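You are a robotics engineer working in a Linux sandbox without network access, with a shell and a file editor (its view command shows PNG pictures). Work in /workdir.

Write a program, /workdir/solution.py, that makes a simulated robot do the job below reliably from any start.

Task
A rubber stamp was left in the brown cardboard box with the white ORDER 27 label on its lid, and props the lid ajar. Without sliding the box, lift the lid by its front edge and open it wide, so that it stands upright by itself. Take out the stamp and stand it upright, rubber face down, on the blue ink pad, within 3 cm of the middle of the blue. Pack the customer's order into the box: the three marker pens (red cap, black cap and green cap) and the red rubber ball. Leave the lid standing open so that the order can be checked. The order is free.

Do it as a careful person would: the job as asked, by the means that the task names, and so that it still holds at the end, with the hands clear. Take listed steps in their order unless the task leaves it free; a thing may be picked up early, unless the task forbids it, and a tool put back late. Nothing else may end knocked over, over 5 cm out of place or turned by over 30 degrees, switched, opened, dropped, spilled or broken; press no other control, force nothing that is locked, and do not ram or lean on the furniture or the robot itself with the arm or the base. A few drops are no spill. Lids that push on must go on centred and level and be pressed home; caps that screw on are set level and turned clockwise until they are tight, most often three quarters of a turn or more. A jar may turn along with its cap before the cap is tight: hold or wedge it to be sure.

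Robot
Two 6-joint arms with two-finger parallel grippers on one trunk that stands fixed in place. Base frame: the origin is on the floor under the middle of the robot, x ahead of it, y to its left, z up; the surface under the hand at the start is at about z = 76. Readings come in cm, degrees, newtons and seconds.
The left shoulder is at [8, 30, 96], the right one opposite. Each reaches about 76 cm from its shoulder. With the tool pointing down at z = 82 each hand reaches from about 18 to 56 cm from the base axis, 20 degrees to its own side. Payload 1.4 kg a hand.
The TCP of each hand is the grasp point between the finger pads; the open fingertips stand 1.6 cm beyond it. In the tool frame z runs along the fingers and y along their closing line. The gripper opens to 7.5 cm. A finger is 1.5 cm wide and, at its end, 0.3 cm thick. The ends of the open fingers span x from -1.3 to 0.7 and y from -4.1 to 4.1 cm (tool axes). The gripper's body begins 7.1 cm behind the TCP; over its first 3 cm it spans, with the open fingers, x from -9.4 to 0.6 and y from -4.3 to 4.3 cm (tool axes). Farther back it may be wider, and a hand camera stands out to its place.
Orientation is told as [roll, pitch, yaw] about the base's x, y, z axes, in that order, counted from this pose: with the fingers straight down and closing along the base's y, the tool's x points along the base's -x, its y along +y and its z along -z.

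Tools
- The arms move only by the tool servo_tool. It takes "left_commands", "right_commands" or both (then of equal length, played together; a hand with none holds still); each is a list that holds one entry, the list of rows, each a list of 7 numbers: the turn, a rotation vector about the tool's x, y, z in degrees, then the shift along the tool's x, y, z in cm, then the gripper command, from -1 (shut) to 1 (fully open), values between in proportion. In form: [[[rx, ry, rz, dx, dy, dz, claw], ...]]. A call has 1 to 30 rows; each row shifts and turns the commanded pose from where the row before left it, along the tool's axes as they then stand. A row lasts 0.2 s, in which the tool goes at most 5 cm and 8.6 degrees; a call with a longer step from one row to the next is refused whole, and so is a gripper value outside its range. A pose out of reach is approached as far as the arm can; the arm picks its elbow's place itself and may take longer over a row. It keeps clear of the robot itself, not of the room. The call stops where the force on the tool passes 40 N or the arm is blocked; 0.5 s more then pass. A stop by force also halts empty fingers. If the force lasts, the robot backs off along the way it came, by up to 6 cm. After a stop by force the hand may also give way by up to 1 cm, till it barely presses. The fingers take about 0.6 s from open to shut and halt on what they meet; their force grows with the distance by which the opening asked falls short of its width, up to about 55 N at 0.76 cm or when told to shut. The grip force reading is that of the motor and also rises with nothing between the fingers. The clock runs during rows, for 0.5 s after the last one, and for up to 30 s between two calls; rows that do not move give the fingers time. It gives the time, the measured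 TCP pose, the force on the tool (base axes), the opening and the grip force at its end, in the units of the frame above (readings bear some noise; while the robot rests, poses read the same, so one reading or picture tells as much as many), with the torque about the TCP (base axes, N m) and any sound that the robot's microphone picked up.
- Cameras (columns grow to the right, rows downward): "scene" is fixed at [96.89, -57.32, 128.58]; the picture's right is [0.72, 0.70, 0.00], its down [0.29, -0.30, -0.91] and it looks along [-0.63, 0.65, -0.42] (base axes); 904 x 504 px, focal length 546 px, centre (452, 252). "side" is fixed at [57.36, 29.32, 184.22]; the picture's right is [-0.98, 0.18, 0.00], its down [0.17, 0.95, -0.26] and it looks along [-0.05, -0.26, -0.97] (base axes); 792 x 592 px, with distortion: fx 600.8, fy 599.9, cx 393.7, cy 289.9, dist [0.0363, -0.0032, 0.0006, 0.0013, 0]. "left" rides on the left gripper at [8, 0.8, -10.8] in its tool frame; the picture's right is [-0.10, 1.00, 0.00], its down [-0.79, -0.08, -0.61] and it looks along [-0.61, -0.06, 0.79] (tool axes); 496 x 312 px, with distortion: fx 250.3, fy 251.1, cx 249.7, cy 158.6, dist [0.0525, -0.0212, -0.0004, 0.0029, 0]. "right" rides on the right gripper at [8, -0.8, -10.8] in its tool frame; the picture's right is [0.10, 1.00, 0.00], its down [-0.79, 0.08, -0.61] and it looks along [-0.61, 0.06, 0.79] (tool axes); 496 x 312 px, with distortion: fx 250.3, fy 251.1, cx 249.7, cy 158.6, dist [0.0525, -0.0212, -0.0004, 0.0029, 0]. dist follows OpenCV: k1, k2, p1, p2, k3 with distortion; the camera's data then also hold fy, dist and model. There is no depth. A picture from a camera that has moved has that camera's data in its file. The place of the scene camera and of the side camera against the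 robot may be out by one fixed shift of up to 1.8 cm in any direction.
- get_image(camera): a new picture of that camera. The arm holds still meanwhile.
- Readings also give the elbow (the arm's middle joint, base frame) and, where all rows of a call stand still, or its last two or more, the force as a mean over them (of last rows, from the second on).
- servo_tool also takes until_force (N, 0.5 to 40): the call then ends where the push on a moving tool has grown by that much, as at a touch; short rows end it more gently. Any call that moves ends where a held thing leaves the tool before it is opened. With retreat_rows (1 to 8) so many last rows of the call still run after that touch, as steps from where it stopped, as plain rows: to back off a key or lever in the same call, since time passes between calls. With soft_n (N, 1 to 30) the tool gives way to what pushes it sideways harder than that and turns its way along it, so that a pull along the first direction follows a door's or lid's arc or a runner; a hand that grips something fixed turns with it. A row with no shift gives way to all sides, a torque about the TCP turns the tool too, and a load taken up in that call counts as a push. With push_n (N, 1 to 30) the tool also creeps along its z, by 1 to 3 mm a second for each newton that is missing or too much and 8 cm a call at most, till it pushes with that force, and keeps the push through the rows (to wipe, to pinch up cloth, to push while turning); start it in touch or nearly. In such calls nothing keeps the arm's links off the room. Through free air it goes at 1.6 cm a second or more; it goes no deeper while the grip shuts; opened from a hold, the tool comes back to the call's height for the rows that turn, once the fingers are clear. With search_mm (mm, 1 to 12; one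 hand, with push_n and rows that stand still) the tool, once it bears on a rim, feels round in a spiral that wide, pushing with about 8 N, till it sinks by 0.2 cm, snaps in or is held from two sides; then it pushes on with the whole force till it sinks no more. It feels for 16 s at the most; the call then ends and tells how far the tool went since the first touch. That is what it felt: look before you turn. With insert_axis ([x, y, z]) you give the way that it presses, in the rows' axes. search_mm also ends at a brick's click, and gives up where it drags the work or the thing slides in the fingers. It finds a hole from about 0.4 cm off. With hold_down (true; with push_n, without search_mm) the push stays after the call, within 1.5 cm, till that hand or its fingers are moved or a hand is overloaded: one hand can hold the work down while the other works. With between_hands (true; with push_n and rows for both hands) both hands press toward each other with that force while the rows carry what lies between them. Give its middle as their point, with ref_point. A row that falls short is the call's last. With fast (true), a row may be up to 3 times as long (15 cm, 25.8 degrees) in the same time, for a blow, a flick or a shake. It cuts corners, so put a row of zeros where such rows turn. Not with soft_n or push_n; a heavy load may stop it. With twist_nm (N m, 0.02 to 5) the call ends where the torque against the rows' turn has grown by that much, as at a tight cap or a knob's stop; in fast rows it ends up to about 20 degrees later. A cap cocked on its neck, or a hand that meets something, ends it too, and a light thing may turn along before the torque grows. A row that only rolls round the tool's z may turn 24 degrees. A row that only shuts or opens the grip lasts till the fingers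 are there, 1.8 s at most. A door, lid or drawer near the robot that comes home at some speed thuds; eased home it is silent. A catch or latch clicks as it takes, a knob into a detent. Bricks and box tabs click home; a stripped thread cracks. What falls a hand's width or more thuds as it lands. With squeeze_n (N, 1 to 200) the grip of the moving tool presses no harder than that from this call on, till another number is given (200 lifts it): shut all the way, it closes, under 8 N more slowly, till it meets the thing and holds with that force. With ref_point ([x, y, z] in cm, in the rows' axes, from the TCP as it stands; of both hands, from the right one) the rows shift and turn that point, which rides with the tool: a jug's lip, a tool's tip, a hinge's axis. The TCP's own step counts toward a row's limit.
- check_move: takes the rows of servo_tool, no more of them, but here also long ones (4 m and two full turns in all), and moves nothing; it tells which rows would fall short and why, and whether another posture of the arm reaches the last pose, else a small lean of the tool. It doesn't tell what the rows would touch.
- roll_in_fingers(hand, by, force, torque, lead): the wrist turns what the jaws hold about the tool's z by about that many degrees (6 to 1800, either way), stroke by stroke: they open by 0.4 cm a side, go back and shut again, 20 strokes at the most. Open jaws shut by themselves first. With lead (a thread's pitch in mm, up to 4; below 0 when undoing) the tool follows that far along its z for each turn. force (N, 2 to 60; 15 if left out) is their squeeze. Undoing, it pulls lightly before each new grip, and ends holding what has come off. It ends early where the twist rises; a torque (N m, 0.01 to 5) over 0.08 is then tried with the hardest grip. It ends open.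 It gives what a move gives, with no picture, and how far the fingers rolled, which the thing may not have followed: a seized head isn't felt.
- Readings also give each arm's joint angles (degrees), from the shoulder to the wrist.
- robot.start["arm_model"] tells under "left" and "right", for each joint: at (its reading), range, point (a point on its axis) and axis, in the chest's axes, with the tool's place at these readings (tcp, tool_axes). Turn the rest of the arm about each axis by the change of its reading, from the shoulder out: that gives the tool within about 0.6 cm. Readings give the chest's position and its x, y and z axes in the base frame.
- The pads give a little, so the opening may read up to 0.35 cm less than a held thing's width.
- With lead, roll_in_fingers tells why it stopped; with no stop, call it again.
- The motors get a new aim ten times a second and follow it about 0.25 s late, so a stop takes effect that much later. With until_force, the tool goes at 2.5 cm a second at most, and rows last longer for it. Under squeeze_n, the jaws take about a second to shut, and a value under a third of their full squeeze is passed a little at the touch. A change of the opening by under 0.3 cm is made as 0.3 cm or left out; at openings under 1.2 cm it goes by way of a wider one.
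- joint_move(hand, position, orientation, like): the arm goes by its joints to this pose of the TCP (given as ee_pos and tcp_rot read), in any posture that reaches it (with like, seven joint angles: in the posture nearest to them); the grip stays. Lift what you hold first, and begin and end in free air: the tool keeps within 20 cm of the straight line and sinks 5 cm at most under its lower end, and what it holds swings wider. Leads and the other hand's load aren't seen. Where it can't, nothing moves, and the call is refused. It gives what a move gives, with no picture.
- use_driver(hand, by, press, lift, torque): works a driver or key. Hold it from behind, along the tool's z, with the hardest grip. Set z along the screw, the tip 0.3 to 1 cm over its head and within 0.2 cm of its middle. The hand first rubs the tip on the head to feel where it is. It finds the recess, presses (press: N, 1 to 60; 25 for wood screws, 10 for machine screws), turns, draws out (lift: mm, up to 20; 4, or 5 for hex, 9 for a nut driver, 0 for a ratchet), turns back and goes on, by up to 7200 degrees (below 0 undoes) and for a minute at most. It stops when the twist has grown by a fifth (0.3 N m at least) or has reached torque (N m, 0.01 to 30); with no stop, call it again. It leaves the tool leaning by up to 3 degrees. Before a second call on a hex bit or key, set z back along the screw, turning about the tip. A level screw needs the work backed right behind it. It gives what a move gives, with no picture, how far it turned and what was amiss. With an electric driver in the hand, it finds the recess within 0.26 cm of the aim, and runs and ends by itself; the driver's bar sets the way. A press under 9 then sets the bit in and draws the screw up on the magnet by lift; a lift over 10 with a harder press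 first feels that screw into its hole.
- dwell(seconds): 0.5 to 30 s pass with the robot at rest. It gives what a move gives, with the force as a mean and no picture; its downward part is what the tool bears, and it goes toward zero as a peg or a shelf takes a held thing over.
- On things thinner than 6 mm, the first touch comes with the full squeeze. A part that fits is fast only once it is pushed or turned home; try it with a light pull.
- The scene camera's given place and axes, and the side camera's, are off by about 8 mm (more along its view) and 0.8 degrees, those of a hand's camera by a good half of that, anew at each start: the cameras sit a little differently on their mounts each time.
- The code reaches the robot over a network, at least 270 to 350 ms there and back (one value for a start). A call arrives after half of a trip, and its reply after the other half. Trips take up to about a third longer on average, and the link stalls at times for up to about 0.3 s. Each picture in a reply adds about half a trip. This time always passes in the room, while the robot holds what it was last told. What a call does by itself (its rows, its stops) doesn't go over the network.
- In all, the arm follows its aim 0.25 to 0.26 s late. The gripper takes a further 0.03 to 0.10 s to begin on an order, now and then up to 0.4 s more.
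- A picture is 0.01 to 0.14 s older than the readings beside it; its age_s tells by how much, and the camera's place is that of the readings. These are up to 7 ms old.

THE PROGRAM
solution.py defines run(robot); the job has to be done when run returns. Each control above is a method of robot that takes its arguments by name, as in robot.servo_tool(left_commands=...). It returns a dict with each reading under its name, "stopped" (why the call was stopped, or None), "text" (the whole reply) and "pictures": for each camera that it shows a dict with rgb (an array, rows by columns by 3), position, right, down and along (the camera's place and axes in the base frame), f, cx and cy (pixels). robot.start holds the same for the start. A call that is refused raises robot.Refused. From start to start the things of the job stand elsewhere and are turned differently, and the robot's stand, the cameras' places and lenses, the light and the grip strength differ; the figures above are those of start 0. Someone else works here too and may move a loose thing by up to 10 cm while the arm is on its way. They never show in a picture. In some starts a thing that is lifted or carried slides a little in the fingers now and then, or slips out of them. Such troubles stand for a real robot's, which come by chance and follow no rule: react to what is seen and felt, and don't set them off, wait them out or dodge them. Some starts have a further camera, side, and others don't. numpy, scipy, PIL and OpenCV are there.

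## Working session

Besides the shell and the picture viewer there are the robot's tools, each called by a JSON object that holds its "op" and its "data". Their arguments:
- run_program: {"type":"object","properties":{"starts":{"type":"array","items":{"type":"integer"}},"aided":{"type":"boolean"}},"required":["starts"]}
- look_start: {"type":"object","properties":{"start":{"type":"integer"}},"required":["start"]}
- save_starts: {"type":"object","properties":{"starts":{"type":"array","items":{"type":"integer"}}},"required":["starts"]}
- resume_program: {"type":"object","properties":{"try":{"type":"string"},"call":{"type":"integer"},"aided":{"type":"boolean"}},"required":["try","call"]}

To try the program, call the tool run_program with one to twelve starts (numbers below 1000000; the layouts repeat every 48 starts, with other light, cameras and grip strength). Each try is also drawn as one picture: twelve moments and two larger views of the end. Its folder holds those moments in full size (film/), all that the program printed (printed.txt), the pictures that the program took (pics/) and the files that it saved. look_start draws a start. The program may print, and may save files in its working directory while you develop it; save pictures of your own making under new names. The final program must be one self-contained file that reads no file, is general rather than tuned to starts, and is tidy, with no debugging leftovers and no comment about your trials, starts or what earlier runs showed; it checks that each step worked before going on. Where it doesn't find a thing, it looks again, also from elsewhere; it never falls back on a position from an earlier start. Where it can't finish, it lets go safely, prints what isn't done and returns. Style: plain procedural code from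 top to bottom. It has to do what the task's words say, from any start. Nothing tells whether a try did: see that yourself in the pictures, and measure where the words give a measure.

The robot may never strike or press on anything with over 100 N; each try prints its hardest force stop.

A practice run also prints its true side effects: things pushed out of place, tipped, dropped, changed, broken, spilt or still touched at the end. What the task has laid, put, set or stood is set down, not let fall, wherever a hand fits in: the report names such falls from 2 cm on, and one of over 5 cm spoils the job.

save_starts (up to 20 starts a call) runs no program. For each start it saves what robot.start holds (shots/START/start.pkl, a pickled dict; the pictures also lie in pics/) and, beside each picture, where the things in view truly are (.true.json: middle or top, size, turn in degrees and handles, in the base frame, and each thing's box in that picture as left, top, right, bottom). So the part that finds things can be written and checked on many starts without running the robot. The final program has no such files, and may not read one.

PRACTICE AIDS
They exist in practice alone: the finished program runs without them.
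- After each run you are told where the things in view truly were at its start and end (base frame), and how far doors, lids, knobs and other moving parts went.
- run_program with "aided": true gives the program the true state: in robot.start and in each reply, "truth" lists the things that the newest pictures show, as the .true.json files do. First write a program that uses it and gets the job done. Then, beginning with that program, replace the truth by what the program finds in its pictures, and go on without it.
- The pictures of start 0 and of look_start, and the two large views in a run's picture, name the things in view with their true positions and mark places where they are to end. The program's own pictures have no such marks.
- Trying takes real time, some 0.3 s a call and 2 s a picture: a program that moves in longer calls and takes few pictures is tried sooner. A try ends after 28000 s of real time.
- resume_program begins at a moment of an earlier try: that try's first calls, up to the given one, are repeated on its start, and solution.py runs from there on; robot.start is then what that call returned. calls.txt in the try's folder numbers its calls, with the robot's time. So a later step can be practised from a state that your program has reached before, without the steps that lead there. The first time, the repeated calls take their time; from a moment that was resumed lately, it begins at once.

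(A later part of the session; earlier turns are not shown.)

View /workdir/dev/m1.png

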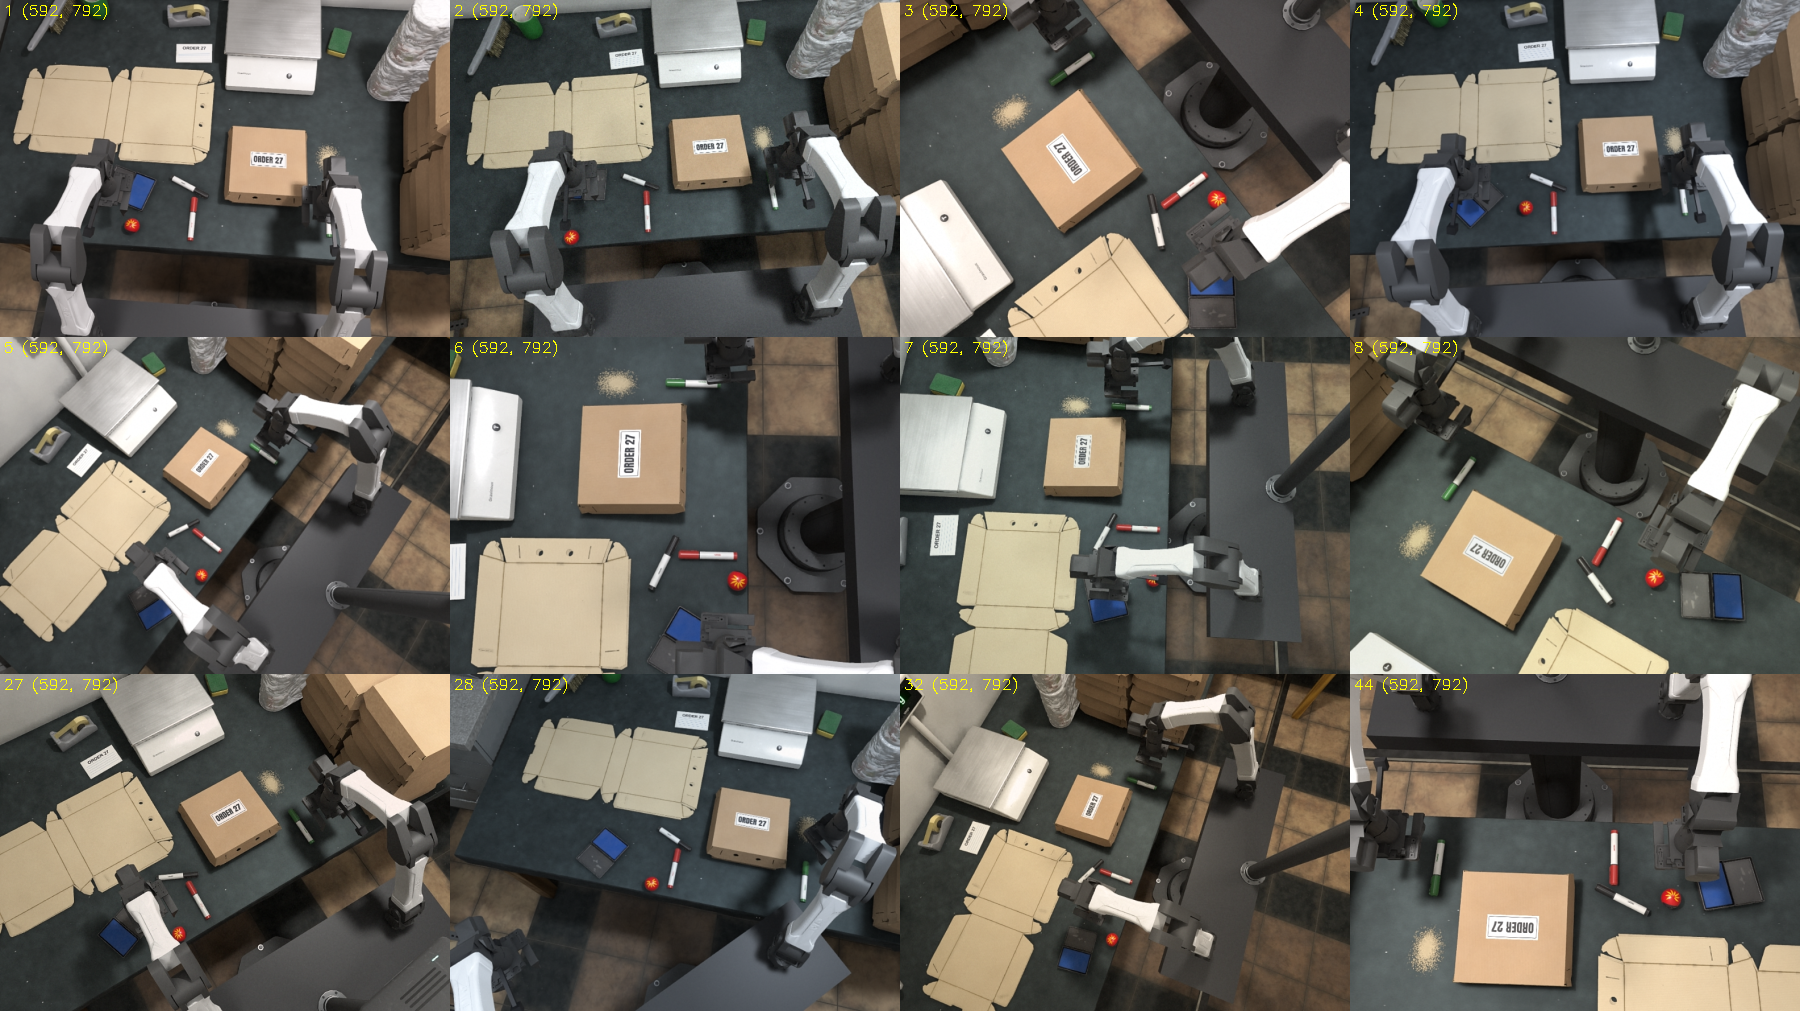

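View /workdir/dev/m.png

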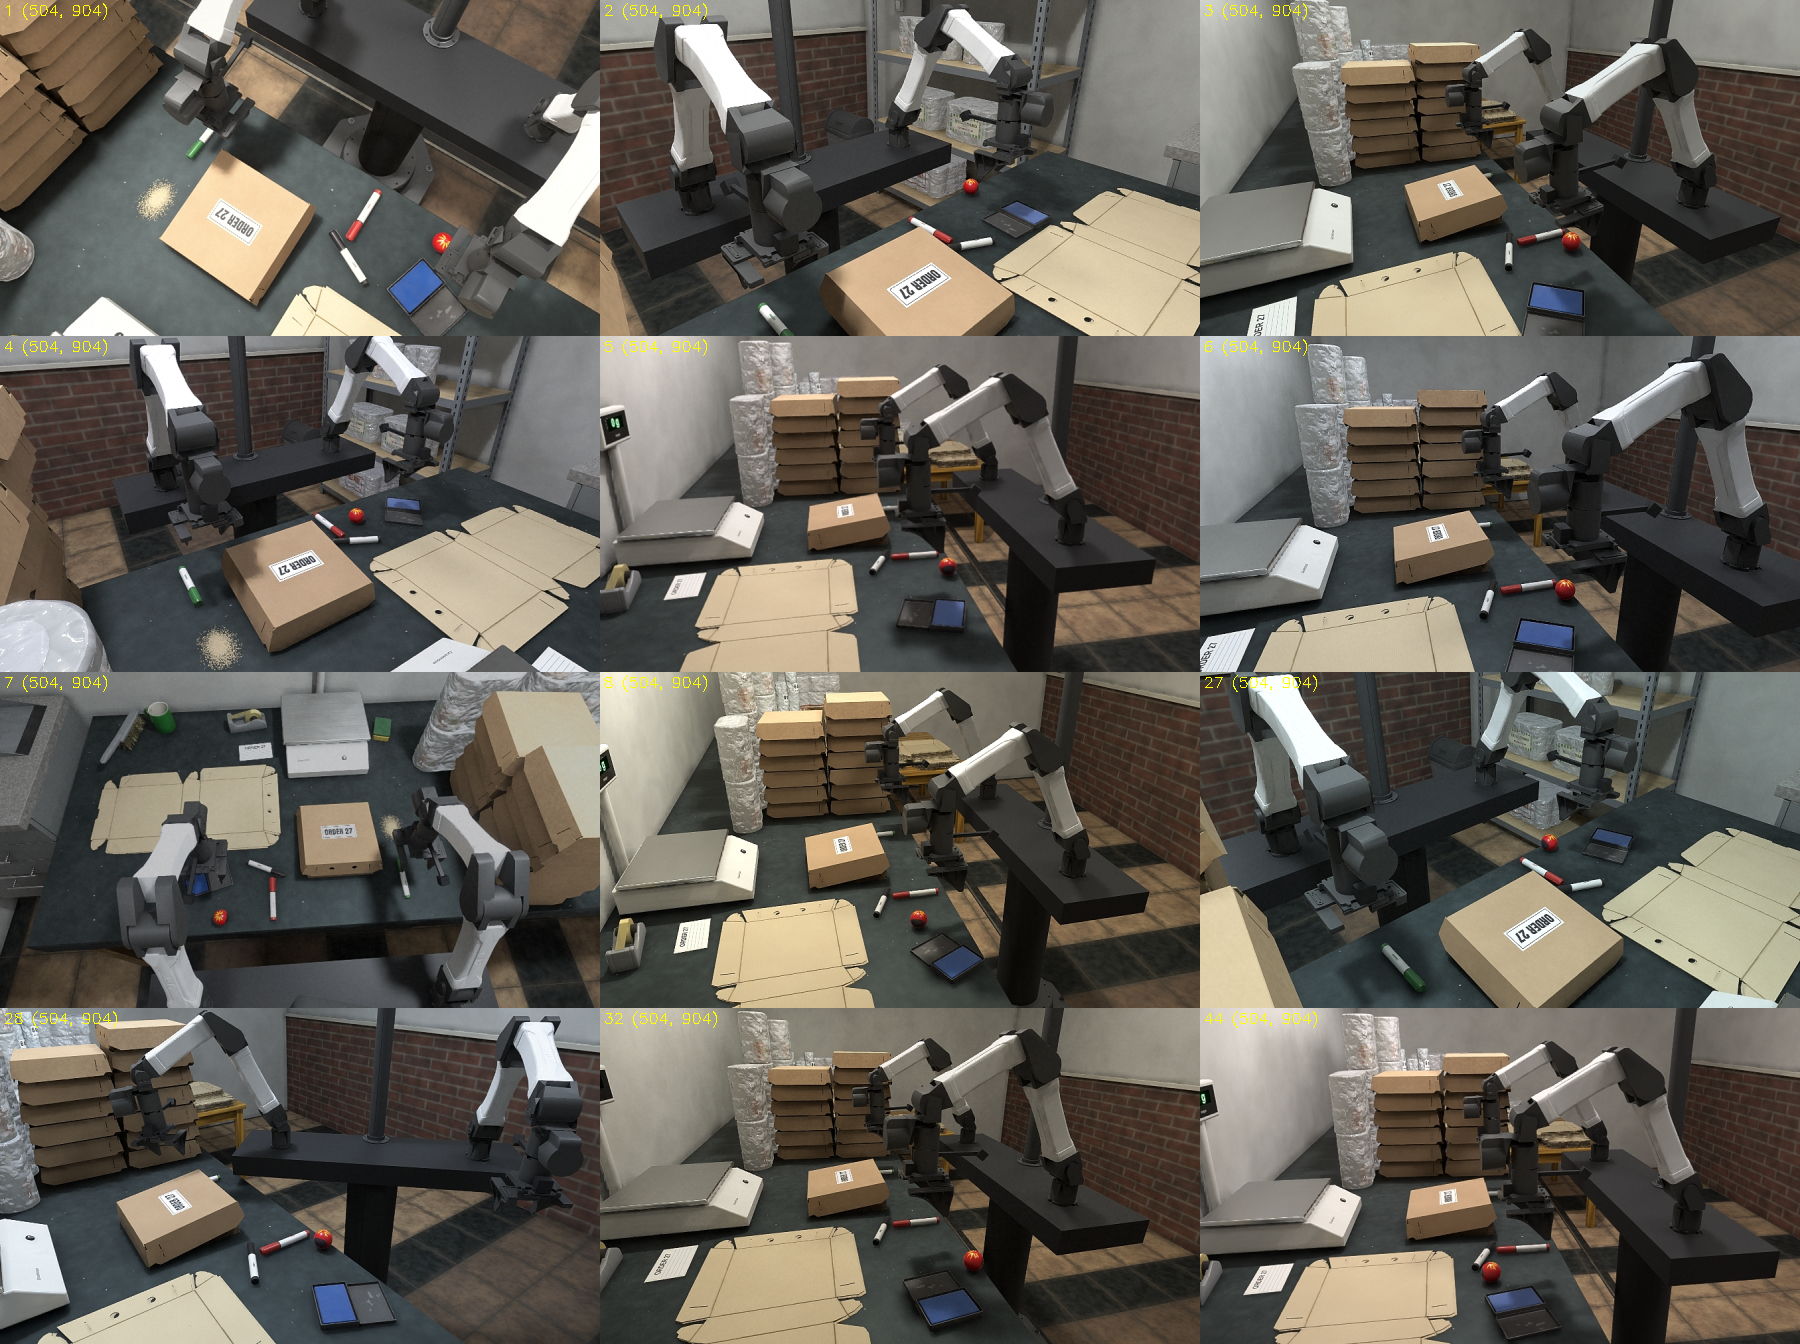

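```bash
cd /workdir; cat > dev/crop.py <<'E'
import sys,pickle,cv2,numpy as np,json
ims=[]
for s,cam in [(3,'scene'),(8,'scene'),(4,'scene'),(28,'scene'),(7,'scene'),(28,'side'),(2,'scene'),(6,'scene'),(1,'side')]:
    d=pickle.load(open(f'shots/{s}/start.pkl','rb'))
    im=d['pictures'][cam]['rgb'][:,:,::-1]
    j=json.load(open(f'shots/{s}/pics/000_{cam}.true.json'))
    b=[t for t in j['things'] if t['name']=='box lid' and t['now']>5][0]['box']
    cx,cy=(b[0]+b[2])/2,(b[1]+b[3])/2; w=(b[2]-b[0])*.65
    k=300/w
    M=np.array([[k,0,300-k*cx],[0,k,200-k*cy]])
    ims.append(cv2.warpAffine(im,M,(600,450),flags=cv2.INTER_CUBIC))
cv2.imwrite('dev/m.png',np.vstack([np.hstack(ims[i:i+3]) for i in range(0,9,3)]))
E
python3 dev/crop.py
```

```text
(no output)
```

View /workdir/dev/m.png

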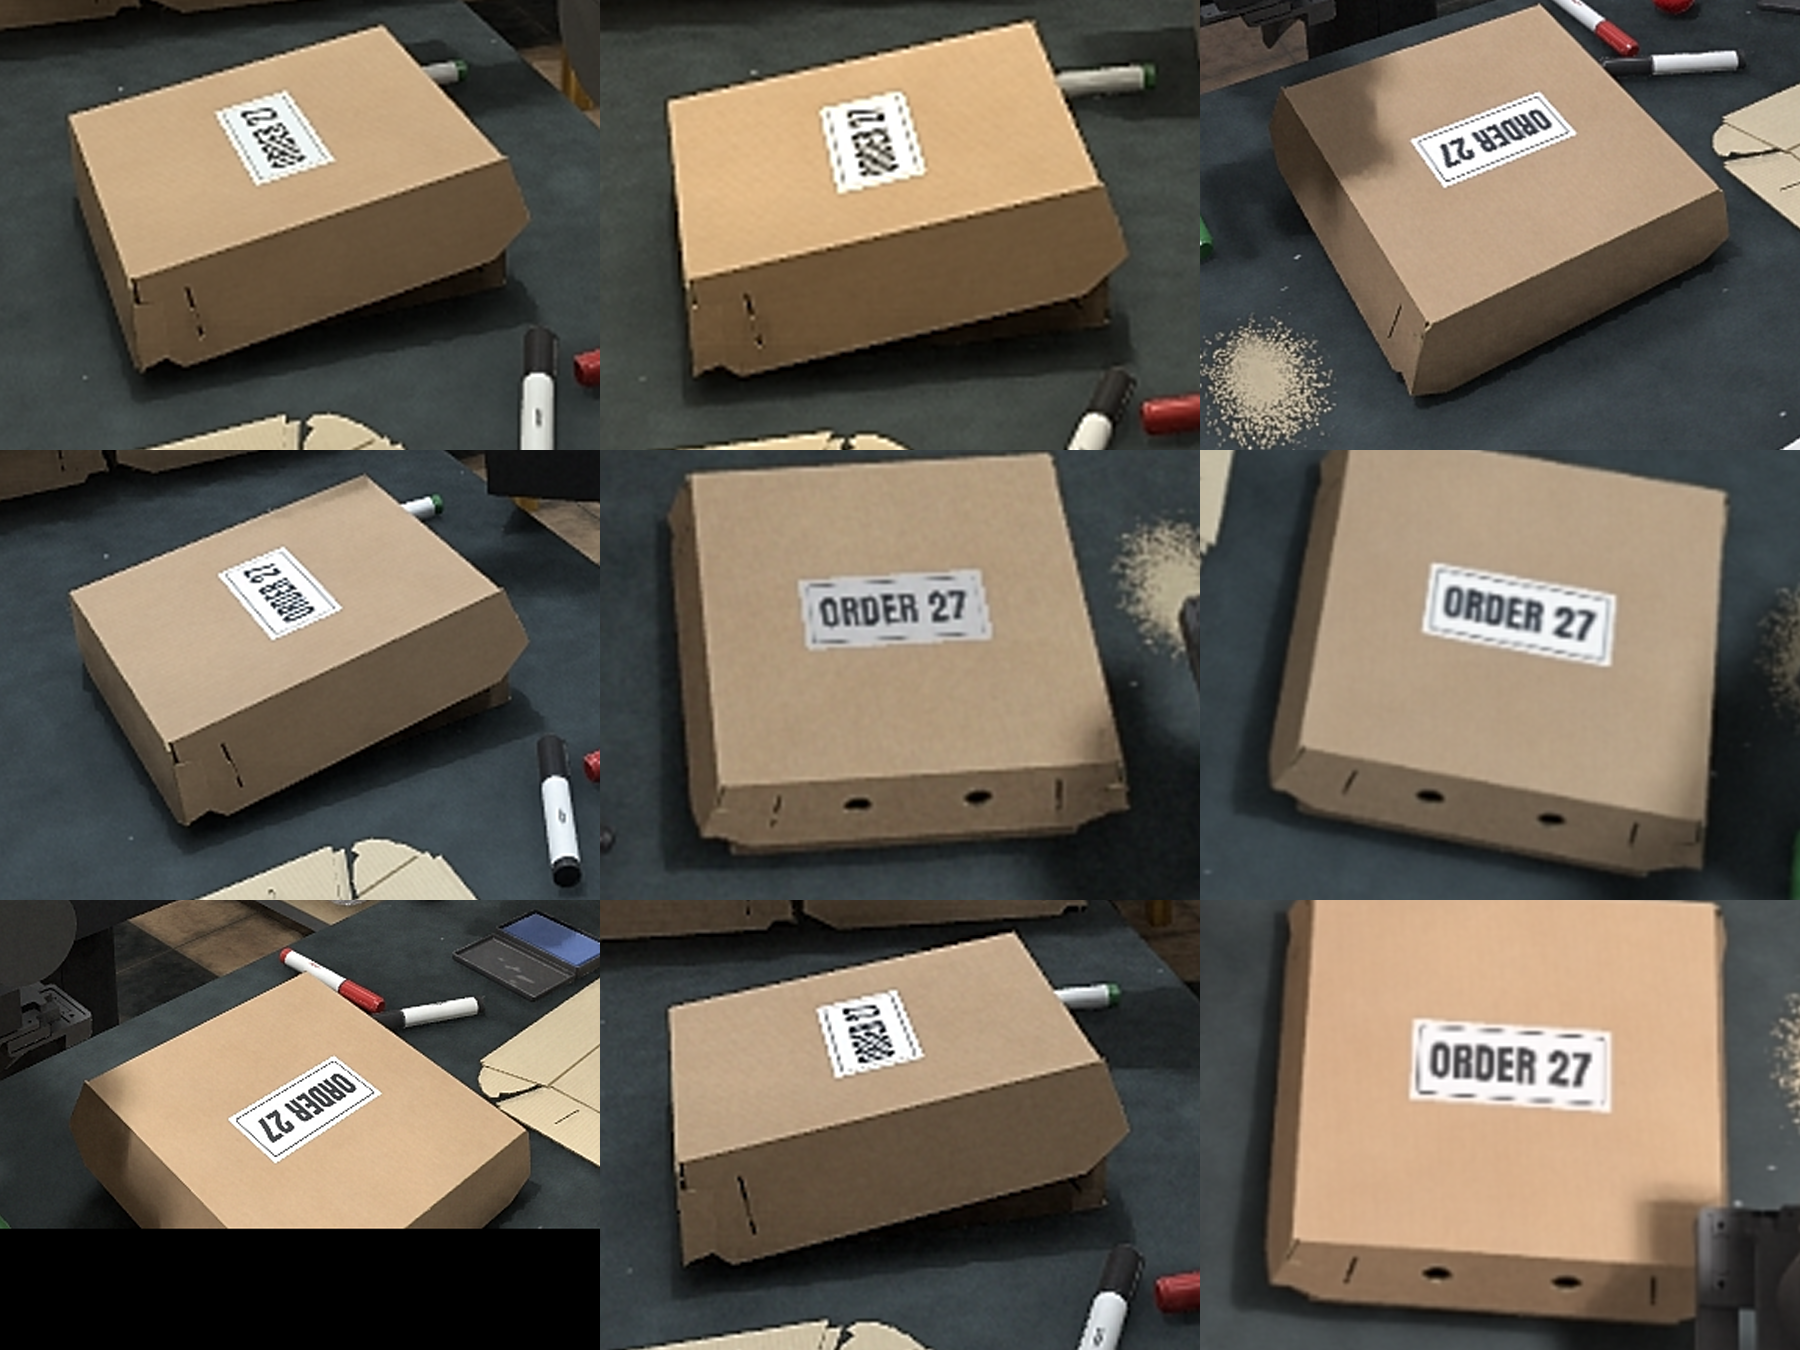

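```bash
cd /workdir; cat > dev/base0.py <<'E'
import numpy as np, cv2, pickle, json
from scipy.spatial.transform import Rotation as Rot
UP = np.array([0., 0., 1.])
S = {}
def unit(v):
    v = np.asarray(v, float)
    return v / np.linalg.norm(v)
def rot(v):
    return Rot.from_rotvec(np.radians(np.asarray(v, float))).as_matrix()
def rotvec(R):
    return np.degrees(Rot.from_matrix(R).as_rotvec())
def pose(R, p):
    T = np.eye(4); T[:3, :3] = R; T[:3, 3] = p
    return T
def inv(T):
    return pose(T[:3, :3].T, -T[:3, :3].T @ T[:3, 3])
def app(T, P):
    return np.asarray(P, float) @ T[:3, :3].T + T[:3, 3]
def read_pose(r, hand):
    R = Rot.from_euler('xyz', r[hand + '_tcp_rot'], degrees=True).as_matrix() @ np.diag([-1., 1., -1.])
    return pose(R, r[hand + '_ee_pos'])
def tool_axes(heading, tilt, roll):
    """Tool leaning by tilt from straight down towards heading, then rolled."""
    return rot([0, 0, heading]) @ rot([0, -tilt, 0]) @ rot([0, 0, roll]) @ np.diag([-1., 1., -1.])
def fk(hand, q):
    m = S['model'][hand]
    T = np.eye(4)
    for a, p, q0, qi in zip(m['axis'], m['point'], m['at'], q):
        R = rot(np.array(a) * (qi - q0))
        T = T @ pose(R, p - R @ p)
    T = T @ pose(Rot.from_matrix(np.array(m['tool_axes']).T).as_matrix(), m['tcp'])
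    T[:3, 3] += S['chest']
    return T
def between(A, B, step=3.0, turn=6.0):
    v = rotvec(A[:3, :3].T @ B[:3, :3])
    n = max(1, int(np.ceil(max(np.linalg.norm(B[:3, 3] - A[:3, 3]) / step, np.linalg.norm(v) / turn))))
    return [pose(A[:3, :3] @ rot(v * k / n), A[:3, 3] + (B[:3, 3] - A[:3, 3]) * k / n) for k in range(1, n + 1)]
def rows_of(A, path, claw):
    rows = []
    for B in path:
        D = inv(A) @ B
        rows.append([float(x) for x in (*rotvec(D[:3, :3]), *D[:3, 3], claw)])
        A = B
    return rows
E
cat > dev/e1.py <<'E'
def show(tag, r, hand, C):
    M = read_pose(r, hand)
    print(tag, 't=%.1f' % r['time'], 'err', np.round(M[:3,3]-C[:3,3],2), np.round(rotvec(M[:3,:3]@C[:3,:3].T),1), 'F', r[hand+'_wrist_force'], 'q', r[hand+'_joint angles'], r['stopped'], list(r['pictures']))
def run(robot):
    r = robot.start
    S['model'] = r['arm_model']; S['chest'] = np.array(r['chest position'])
    h='right'
    C = read_pose(r, h)
    log=[]
    def go(B, claw=1, **k):
        nonlocal C, r
        path = between(C, B)
        for i in range(0, len(path), 30):
            r = robot.servo_tool(**{h+'_commands': [rows_of(C, path[i:i+30], claw)]}, **k)
            C = path[i:i+30][-1]
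        show('go', r, h, C)
    def snap(*cams):
        for c in cams:
            p = robot.get_image(camera=c)
            log.append((c, {k:v for k,v in p.items()}))
    for i in range(3): go(C)
    print(r['text'])
    go(pose(C[:3,:3], C[:3,3]+[0,0,10]))
    for i in range(2): go(C)
    snap('right')
    go(pose(tool_axes(0,20,0), [50,-10,105])); snap('right')
    go(pose(tool_axes(0,0,0), [45,-10,95])); snap('right')
    go(pose(tool_axes(0,30,0), [42,-10,88])); snap('right')
    go(pose(tool_axes(0,60,80), [42,-10,90])); snap('right')
    go(pose(tool_axes(0,65,90), [42,-10,84])); snap('right','scene','side')
    go(C); go(C)
    go(pose(tool_axes(0,60,0), [42,-10,95]))
    go(pose(tool_axes(0,65,-90), [42,-10,92]))
    go(pose(tool_axes(0,65,-90), [42,-10,84])); snap('right','scene','side')
    print(log[-1][1]['text'], log[-1][1].keys())
    pickle.dump(log, open('log.pkl','wb'))
E
cat dev/base0.py dev/e1.py > solution.py
```

```text
(no output)
```

{"op": "run_program", "data": {"starts": [0], "aided": true}}

```text
start 0: the program ran to its end; ended at 35 s after 27 calls; force stops 0; side effects: none; picture: runs/004_start0/film.png
truly, at the start (base frame, cm): box lid middle [60.3, -10.0, 82.3], turned to 7.7 degrees (shut 0.0, open 98.0); ink pad top [44.6, 39.3, 77.4], turned -106.0 degrees; marker pen middle [42.0, 12.0, 76.9], turned 0.0 degrees; marker pen middle [52.0, 14.0, 76.9], turned -115.0 degrees; marker pen middle [46.0, -30.0, 76.9], turned 0.0 degrees; rubber ball middle [43.8, 18.0, 78.2], turned -2.0 degrees; ink pad middle [48.1, 38.3, 76.8], turned -106.0 degrees; lid right flap middle [62.8, 25.9, 76.1], turned to 0.0 degrees (shut 73.0, open 0.0); lid right flap middle [63.3, 25.4, 76.3], turned to 0.0 degrees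 (shut 73.0, open 0.0); lid right back tab middle [63.1, 40.7, 76.1], turned to 0.0 degrees (shut 88.0, open 0.0); lid right back tab middle [63.4, 40.2, 76.3], turned to 0.0 degrees (shut 88.0, open 0.0); order box middle [59.9, -10.0, 78.9], turned 0.0 degrees; lid right corner tab middle [62.7, 12.3, 76.1], turned to 0.0 degrees (shut 85.0, open 0.0); lid right corner tab middle [63.3, 11.8, 76.3], turned to 0.0 degrees (shut 85.0, open 0.0); box lid middle [46.9, -64.4, 93.6], turned to -0.0 degrees (shut 0.0, open 98.0); box lid middle [47.0, -65.3, 87.2], turned to -0.0 degrees (shut 0.0, open 98.0)
truly, at the end (base frame, cm): box lid middle [60.3, -10.0, 82.3], turned to 7.7 degrees (shut 0.0, open 98.0); ink pad top [44.6, 39.3, 77.4], turned -106.0 degrees; marker pen middle [42.0, 12.0, 76.9], turned 0.0 degrees; marker pen middle [52.0, 14.0, 76.9], turned -115.0 degrees; marker pen middle [46.0, -30.0, 76.9], turned 0.0 degrees; rubber ball middle [43.8, 18.0, 78.2], turned -2.0 degrees; ink pad middle [48.1, 38.3, 76.8], turned -106.0 degrees; order box middle [59.9, -10.0, 78.9], turned 0.0 degrees; lid right flap middle [62.8, 25.9, 76.1], turned to 0.0 degrees (shut 73.0, open 0.0); lid right flap middle [63.3, 25.4, 76.3], turned to 0.0 degrees (shut 73.0, open 0.0); lid right back tab middle [63.1, 40.7, 76.1], turned to 0.0 degrees (shut 88.0, open 0.0); lid right back tab middle [63.4, 40.2, 76.3], turned to 0.0 degrees (shut 88.0, open 0.0); lid right corner tab middle [62.7, 12.3, 76.1], turned to 0.0 degrees (shut 85.0, open 0.0); lid right corner tab middle [63.3, 11.8, 76.3], turned to 0.0 degrees (shut 85.0, open 0.0); tray right flap middle [64.0, 56.0, 76.3], turned to -0.0 degrees (shut 90.0, open 0.0); tray right flap middle [63.8, 56.5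, 76.1], turned to 0.0 degrees (shut 90.0, open 0.0)
truly, parts that move: box lid turns from 0 (shut) to 98 (open) degrees: 7.7 at the start, 7.7 to 7.7 on the way, 7.7 at the end; lid right flap turns from 73 (shut) to 0 (open) degrees: 0 at the start, 0 to 0 on the way, 0 at the end; lid right flap turns from 73 (shut) to 0 (open) degrees: 0 at the start, 0 to 0 on the way, 0 at the end; lid right back tab turns from 88 (shut) to 0 (open) degrees: 0 at the start, 0 to 0 on the way, 0 at the end; lid right back tab turns from 88 (shut) to 0 (open) degrees: 0 at the start, 0 to 0 on the way, 0 at the end; lid right corner tab turns from 85 (shut) to 0 (open) degrees: 0 at the start, 0 to 0 on the way, 0 at the end; lid right corner tab turns from 85 (shut) to 0 (open) degrees: 0 at the start, 0 to 0 on the way, 0 at the end; box lid turns from 0 (shut) to 98 (open) degrees: -0 at the start, -0 to -0 on the way, -0 at the end
3, 26.8, 0.0, 93.3, 59.8, 89.7, -0.4] None []
time: 3.2
left_ee_pos: [39.91, 30.28, 88.6]
left_tcp_rot: [0.4, -0.5, 0.0]
left_wrist_force: [0.5, 0.4, -1.6]
left_mean force: [-0.06, 0.37, 0.03]
left_torque: [0.01, -0.02, 0.0]
left_width: 7.5
left_finger_force: 0.0
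left_joint angles: [-0.3, 26.6, 0.0, 93.1, 59.7, 90.4, -0.3]
left_elbow: [19.8, 30.1, 119.6]
right_ee_pos: [39.74, -30.11, 88.45]
right_tcp_rot: [0.3, -0.1, 0.1]
right_wrist_force: [0.4, -0.9, -0.3]
right_mean force: [0.05, 0.1, 0.03]
right_torque: [0.04, -0.01, 0.01]
right_width: 7.5
right_finger_force: 0.2
right_joint angles: [-0.3, 26.8, 0.0, 93.3, 59.8, 89.7, -0.4]
right_elbow: [19.91, -30.1, 119.59]
right joints allow a turn about the tool's z of: [120.0, -120.0]
chest position: [0.01, 0.0, 95.99]
chest axes: [[1.0, 0.0, 0.0], [0.0, 1.0, 0.0], [0.0, 0.0, 1.0]]
go t=4.8 err [-0.05 -0.02 -0.46] [-0.   0.9 -0.1] F [-1.6, -0.5, -3.0] q [-0.3, 25.3, 0.0, 73.7, 81.8, 89.7, -0.4] None []
go t=5.9 err [-0.05 -0.07 -0.46] [-0.   0.9 -0.2] F [-2.0, 0.6, -2.5] q [-0.4, 25.3, 0.0, 73.7, 81.8, 89.7, -0.4] None []
go t=7.0 err [-0.04 -0.07 -0.45] [-0.   0.9 -0.2] F [-2.1, 0.2, -2.4] q [-0.4, 25.3, 0.0, 73.7, 81.8, 89.7, -0.4] None []
go t=9.6 err [-3.2  -6.01 -2.06] [0.3 5.5 0.1] F [7.1, 1.8, 3.9] q [18.7, 38.9, 0.0, 39.6, 87.6, 94.3, 18.1] None []
go t=11.8 err [-3.92 -6.04 -1.12] [0.2 4.8 0.2] F [6.3, 1.8, 2.2] q [18.8, 38.8, 0.0, 63.0, 82.7, 88.3, 18.6] None []
go t=14.2 err [-4.41 -5.93 -1.54] [0.2 6.1 0.3] F [5.0, 1.6, -0.2] q [25.9, 10.8, 0.0, 120.4, 26.9, 100.0, 23.7] None []
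go t=18.7 err [-4.38 -5.89 -1.3 ] [ 0.3  6.2 -0.2] F [3.8, 4.3, -1.5] q [44.7, 2.9, 0.0, 146.1, -13.2, 124.6, -49.4] None []
go t=20.5 err [-4.99 -5.64 -0.9 ] [ 0.9  5.5 -0.1] F [1.2, 1.1, 1.9] q [48.2, 21.8, 0.0, 154.3, -44.7, 129.7, -59.7] None []
go t=23.1 err [-5.01 -5.65 -0.94] [ 0.8  5.6 -0.1] F [-0.3, -0.8, 2.6] q [48.2, 21.8, 0.0, 154.3, -44.7, 129.6, -59.7] None []
go t=24.1 err [-5.01 -5.66 -0.94] [ 0.8  5.6 -0.1] F [0.6, 0.3, 2.7] q [48.2, 21.8, 0.0, 154.3, -44.7, 129.6, -59.7] None []
go t=28.2 err [-4.06 -5.89 -1.76] [-0.6  6.2 -0. ] F [2.3, 1.2, -3.1] q [34.0, -11.0, 0.0, 139.1, 3.5, 117.1, 21.3] None []
go t=32.3 err [-4.25 -5.85 -1.1 ] [0.3 5.5 0.2] F [-2.8, -3.3, 0.0] q [29.0, -12.0, 0.0, 162.5, -26.7, 114.5, 105.8] None []
go t=33.7 err [-5.13 -5.75 -1.  ] [0.3 5.4 0.2] F [0.6, -0.3, 4.0] q [30.5, 20.5, 0.0, 169.0, -65.4, 115.7, 106.8] None []
taken dict_keys(['stopped', 'text', 'taken', 'truth', 'pictures'])
```

```bash
cd /workdir; ls runs/004_start0 runs/004_start0/pics; head -5 runs/004_start0/printed.txt; cat runs/004_start0/calls.txt | cut -c1-200 | head -14; cat > dev/grid.py <<'E'
import sys,cv2,numpy as np
cols=int(sys.argv[1]); w=int(sys.argv[2]); fs=sys.argv[3:]
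ims=[]
h=None
for f in fs:
    im=cv2.imread(f)
    if h is None: h=int(w*im.shape[0]/im.shape[1])
    k=min(w/im.shape[1],h/im.shape[0])
    im=cv2.resize(im,(int(im.shape[1]*k),int(im.shape[0]*k)),interpolation=cv2.INTER_AREA if k<1 else cv2.INTER_CUBIC)
    o=np.zeros((h,w,3),np.uint8); o[:im.shape[0],:im.shape[1]]=im[:h,:w]
    cv2.putText(o,f.split('/')[-1][:-4],(3,13),0,.45,(0,255,255),1)
    ims.append(o)
while len(ims)%cols: ims.append(ims[0]*0)
cv2.imwrite('/workdir/dev/m.png',np.vstack([np.hstack(ims[i:i+cols]) for i in range(0,len(ims),cols)]))
E
python3 dev/grid.py 3 496 $(ls runs/004_start0/pics/*right.png runs/004_start0/pics/*scene.png| grep -v 000_)
```

```text
runs/004_start0:
calls.txt
film
film.png
log.pkl
pics
printed.txt
solution.py

runs/004_start0/pics:
000_left.json
000_left.png
000_right.json
000_right.png
000_scene.json
000_scene.png
000_side.json
000_side.png
008_right.json
008_right.png
010_right.json
010_right.png
013_right.json
013_right.png
015_right.json
015_right.png
018_right.json
018_right.png
020_right.json
020_right.png
021_scene.json
021_scene.png
022_side.json
022_side.png
030_right.json
030_right.png
031_scene.json
031_scene.png
032_side.json
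032_side.png
go t=0.9 err [ 0.   -0.02  0.  ] [ 0.   0.  -0.1] F [0.2, 0.5, -0.2] q [-0.3, 26.8, 0.0, 93.3, 59.8, 89.7, -0.4] None []
go t=2.0 err [ 0.   -0.02  0.  ] [ 0.   0.  -0.1] F [0.1, -0.1, -0.1] q [-0.3, 26.8, 0.0, 93.3, 59.8, 89.7, -0.4] None []
go t=3.2 err [ 0.   -0.02  0.  ] [ 0.   0.  -0.1] F [0.4, -0.9, -0.3] q [-0.3, 26.8, 0.0, 93.3, 59.8, 89.7, -0.4] None []
time: 3.2
left_ee_pos: [39.91, 30.28, 88.6]
1 0.9 s servo_tool
2 2.0 s servo_tool
3 3.2 s servo_tool
4 4.8 s servo_tool
5 5.9 s servo_tool
6 7.0 s servo_tool
7 7.4 s get_image
8 9.6 s servo_tool
9 10.0 s get_image
10 11.8 s servo_tool
11 12.2 s get_image
12 14.2 s servo_tool
13 14.5 s get_image
14 18.7 s servo_tool
```

View /workdir/dev/m.png

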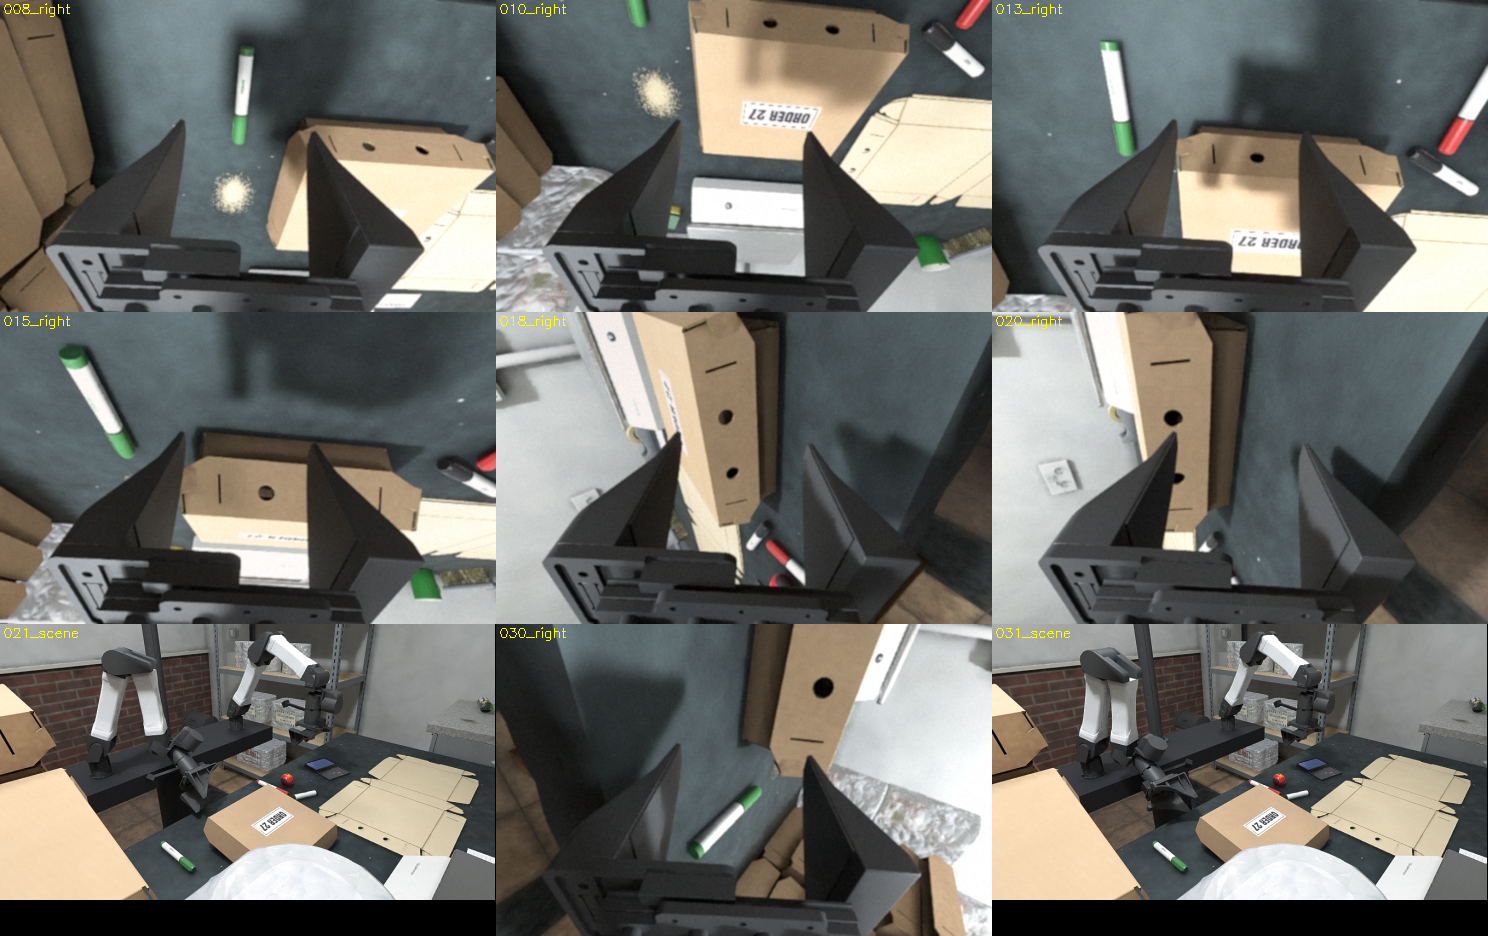

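```bash
cd /workdir; cat > dev/vis0.py <<'E'
from base0 import *
from scipy.ndimage import map_coordinates
def camera(p):
    R = Rot.from_matrix(np.array([p['right'], p['down'], p['along']], float).T).as_matrix()
    return dict(T=pose(R, p['position']), K=np.array([[p['f'], 0, p['cx']], [0, p.get('fy', p['f']), p['cy']], [0, 0, 1.]]),
                dist=np.array(p.get('dist', np.zeros(5)), float), rgb=np.asarray(p['rgb']))
def project(cam, P, T=None):
    Q = app(inv(cam['T'] if T is None else T), P)
    z = np.maximum(Q[..., 2], 1e-3)
    x, y = Q[..., 0] / z, Q[..., 1] / z
    k1, k2, p1, p2, k3 = cam['dist']
    r2 = np.minimum(x * x + y * y, 2.0)
    g = 1 + r2 * (k1 + r2 * (k2 + r2 * k3))
    u = x * g + 2 * p1 * x * y + p2 * (r2 + 2 * x * x)
    v = y * g + p1 * (r2 + 2 * y * y) + 2 * p2 * x * y
    K = cam['K']
    return np.stack([K[0, 0] * u + K[0, 2], K[1, 1] * v + K[1, 2]], -1)
def rays(cam, uv):
    n = cv2.undistortPoints(np.asarray(uv, float).reshape(-1, 1, 2), cam['K'], cam['dist']).reshape(-1, 2)
    return np.c_[n, np.ones(len(n))] @ cam['T'][:3, :3].T
def on_plane(cam, uv, z):
    d = rays(cam, uv); o = cam['T'][:3, 3]
    return o + d * ((z - o[2]) / d[:, 2:3])
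def truth(s, cam=None):
    out={}
    for c in ([cam] if cam else ['side','scene','left','right']):
        try: j=json.load(open(f'/workdir/shots/{s}/pics/000_{c}.true.json'))
        except FileNotFoundError: continue
        for t in j['things']: out[(t['name'],tuple(t.get('centre',t.get('top'))))]=t
    return list(out.values())
def box_truth(th):
    t=[t for t in th if t['name']=='box lid' and t['now']>3][0]
    return pose(rot([0,0,np.degrees(np.arctan2(-t['axis'][0],t['axis'][1]))]),t['pivot']), t['now']
E
cat > dev/fitbox.py <<'E'
from vis0 import *
from scipy.optimize import least_squares
from scipy.sparse import lil_matrix
names='h xf xb w xl zl ws zs xc lx ly xt wt'.split()
g0=np.array([6.0,22.7,1.6,10.9,24.5,0.2,12.5,0.3,12.1,2.4,5,23.4,10.9])
def segs(g,ang):
    h,xf,xb,w,xl,zl,ws,zs,xc,lx,ly,xt,wt=g
    L=rot([0,ang,0]); c=np.sqrt(.5)
    s=[]
    def add(a,b,n,lid=True):
        R=L if lid else np.eye(3); s.append((R@np.array(a,float),R@np.array(b,float),R@unit(n)))
    add([-xf,-w+1,h],[-xf,w-1,h],[0,0,1]); add([-xb,-w+1,h],[-xb,w-1,h],[0,0,1])
    for k in(-1,1):
        add([-xf+1,k*w,h],[-xb-1,k*w,h],[0,0,1])
        add([-xc-lx+.5,k*ly,h],[-xc+lx-.5,k*ly,h],[0,0,1]); add([-xc+k*lx,-ly+.5,h],[-xc+k*lx,ly-.5,h],[0,0,1])
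        add([-20,k*ws,zs],[-6,k*ws,zs],[0,k,.25])
    add([-xl,-8,zl],[-xl,8,zl],[-1,0,.25])
    add([-xt,-9,0],[-xt,9,0],[-1,0,-0.2],False)
    add([-22,wt,0],[-17,wt,0],[0,1,-0.4],False); add([-22,-wt,0],[-17,-wt,0],[0,-1,-0.4],False)
    return s
def pts(g,B,ang,n=10):
    t=np.linspace(0,1,n)[:,None]; s=segs(g,ang)
    P=np.vstack([a+(b-a)*t for a,b,_ in s]); D=np.vstack([np.tile(unit(b-a),(n,1)) for a,b,_ in s]); N=np.vstack([np.tile(m,(n,1)) for _,_,m in s])
    return app(B,P),D@B[:3,:3].T,N@B[:3,:3].T
def camT(c,x): return pose(rot(x[:3])@c['T'][:3,:3],c['T'][:3,3]+x[3:])
def match(c,T,g,B,ang,rng):
    P,D,N=pts(g,B,ang); uv=project(c,P,T); d=project(c,P+D*.1,T)-uv; d/=np.linalg.norm(d,axis=1)[:,None]; n=d[:,::-1]*[1,-1]
    V=T[:3,3]-P; V/=np.linalg.norm(V,axis=1)[:,None]
    H,W=c['rgb'].shape[:2]
    ok=((V*N).sum(1)>.1)&(uv[:,0]>5)&(uv[:,0]<W-5)&(uv[:,1]>5)&(uv[:,1]<H-5)
    o=np.arange(-rng,rng+.01,.25); Q=uv[:,None]+n[:,None]*o[None,:,None]
    f=lambda Q:np.stack([map_coordinates(c['f'][...,k],[Q[...,1],Q[...,0]],order=1,mode='nearest') for k in range(3)],-1)
    G=np.linalg.norm(sum(f(Q+n[:,None]*.6+d[:,None]*e)-f(Q-n[:,None]*.6+d[:,None]*e) for e in(-2,0,2)),axis=-1)/3
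    k=(G*np.exp(-.5*(o/rng)**2)).argmax(1); ok&=(G[np.arange(len(k)),k]>5)&(k>0)&(k<len(o)-1)
    return ok,uv+n*o[k][:,None],n
if __name__=='__main__':
  views=[]
  for s in range(48):
    d=pickle.load(open(f'../shots/{s}/start.pkl','rb')); B,ang=box_truth(truth(s))
    for cn in('scene','side'):
        c=camera(d['pictures'][cn]); c['f']=cv2.GaussianBlur(c['rgb'].astype(np.float32),(0,0),.6)
        # coarse shift by the label
        P=app(B,np.array([[-12.1,0,6.0]])@rot([0,ang,0]).T); u=project(c,P)[0]
        hsv=cv2.cvtColor(c['rgb'],cv2.COLOR_RGB2HSV); m=((hsv[...,1]<40)&(hsv[...,2]>140)).astype(np.uint8)
        m=cv2.morphologyEx(m,cv2.MORPH_CLOSE,np.ones((7,7))); k,lab,st,ce=cv2.connectedComponentsWithStats(m)
        cand=[i for i in range(1,k) if 200<st[i,4]<5000 and np.linalg.norm(ce[i]-u)<28]
        if len(cand)!=1: continue
        x=least_squares(lambda x:np.r_[project(c,P,camT(c,x))[0]-ce[cand[0]],x[:3]/.5,x[3:]/.9],np.zeros(6)).x
        views.append(dict(s=s,cn=cn,c=c,B=B,ang=ang,x=x))
  print(len(views)); g=g0.copy()
  for rng in(5,4,3,3,2,2):
    ms=[match(v['c'],camT(v['c'],v['x']),g,v['B'],v['ang'],rng) for v in views]
    def rv(v,m,g,x):
        P=pts(g,v['B'],v['ang'])[0]; r=((project(v['c'],P,camT(v['c'],x))-m[1])*m[2]).sum(1)*m[0]
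        return np.r_[r/1.0,x[:3]/.5,x[3:]/.9]
    for it in range(3):
        A=np.eye(len(g))*.01; b=np.zeros(len(g)); st=[]
        for v,m in zip(views,ms):
            r=rv(v,m,g,v['x']); w=1/(1+(r/.7)**2); w[-6:]=1
            Jg=np.array([(rv(v,m,g+e*1e-3,v['x'])-r)/1e-3 for e in np.eye(len(g))]).T
            Jx=np.array([(rv(v,m,g,v['x']+e*1e-3)-r)/1e-3 for e in np.eye(6)]).T
            Hxx=np.linalg.inv(Jx.T@(Jx*w[:,None])); Hgx=Jg.T@(Jx*w[:,None]); bx=Jx.T@(w*r)
            A+=Jg.T@(Jg*w[:,None])-Hgx@Hxx@Hgx.T; b+=Jg.T@(w*r)-Hgx@Hxx@bx; st.append((Hxx,Hgx,bx))
        dg=-np.linalg.solve(A,b); g=g+dg
        for v,(Hxx,Hgx,bx) in zip(views,st): v['x']=v['x']-Hxx@(bx+Hgx.T@dg)
    print(dict(zip(names,np.round(g,2).tolist())))
  for cn in('scene','side'):
    X=np.array([v['x'] for v in views if v['cn']==cn]); print(cn,X.mean(0).round(2),X.std(0).round(2))
  ims=[]
  for v in views[2:60:5]:
    c=v['c'];T=camT(c,v['x']); P,D,N=pts(g,v['B'],v['ang']); uv=project(c,P,T); m=uv.mean(0); k=180/np.abs(uv-m).max()
    im=cv2.warpAffine(c['rgb'][:,:,::-1],np.array([[k,0,200-k*m[0]],[0,k,200-k*m[1]]]),(400,400),flags=cv2.INTER_CUBIC)
    ok=match(c,T,g,v['B'],v['ang'],2)[0]
    for u in uv[ok]: cv2.circle(im,tuple(np.round((u-m)*k+200).astype(int)),1,(0,0,255),-1)
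    ims.append(im)
  cv2.imwrite('m.png',np.vstack([np.hstack(ims[i:i+4]) for i in range(0,8,4)]))
E
cd dev; time python3 fitbox.py
```

```text
96
{'h': 6.16, 'xf': 23.88, 'xb': 0.98, 'w': 11.43, 'xl': 24.6, 'zl': 0.17, 'ws': 12.85, 'zs': 0.33, 'xc': 12.39, 'lx': 2.53, 'ly': 5.09, 'xt': 23.29, 'wt': 10.94}
{'h': 6.14, 'xf': 23.79, 'xb': 0.7, 'w': 11.48, 'xl': 24.43, 'zl': 0.08, 'ws': 12.91, 'zs': 0.32, 'xc': 12.23, 'lx': 2.54, 'ly': 5.18, 'xt': 22.98, 'wt': 11.06}
{'h': 6.15, 'xf': 23.76, 'xb': 0.66, 'w': 11.49, 'xl': 24.4, 'zl': 0.09, 'ws': 12.92, 'zs': 0.32, 'xc': 12.2, 'lx': 2.55, 'ly': 5.34, 'xt': 22.94, 'wt': 11.07}
{'h': 6.17, 'xf': 23.75, 'xb': 0.65, 'w': 11.5, 'xl': 24.39, 'zl': 0.1, 'ws': 12.92, 'zs': 0.34, 'xc': 12.19, 'lx': 2.55, 'ly': 5.52, 'xt': 22.92, 'wt': 11.05}
{'h': 6.17, 'xf': 23.76, 'xb': 0.65, 'w': 11.5, 'xl': 24.4, 'zl': 0.11, 'ws': 12.93, 'zs': 0.34, 'xc': 12.19, 'lx': 2.55, 'ly': 5.54, 'xt': 22.92, 'wt': 11.04}
{'h': 6.17, 'xf': 23.75, 'xb': 0.65, 'w': 11.5, 'xl': 24.4, 'zl': 0.12, 'ws': 12.93, 'zs': 0.33, 'xc': 12.19, 'lx': 2.55, 'ly': 5.54, 'xt': 22.93, 'wt': 11.05}
scene [ 0.09  0.   -0.09 -0.08 -0.1  -0.01] [0.41 0.31 0.4  0.8  0.95 0.52]
side [-0.01 -0.06 -0.06  0.05 -0.02  0.15] [0.25 0.24 0.23 0.57 0.58 0.48]
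real	0m12.666s
user	0m12.179s
sys	0m0.670s
```

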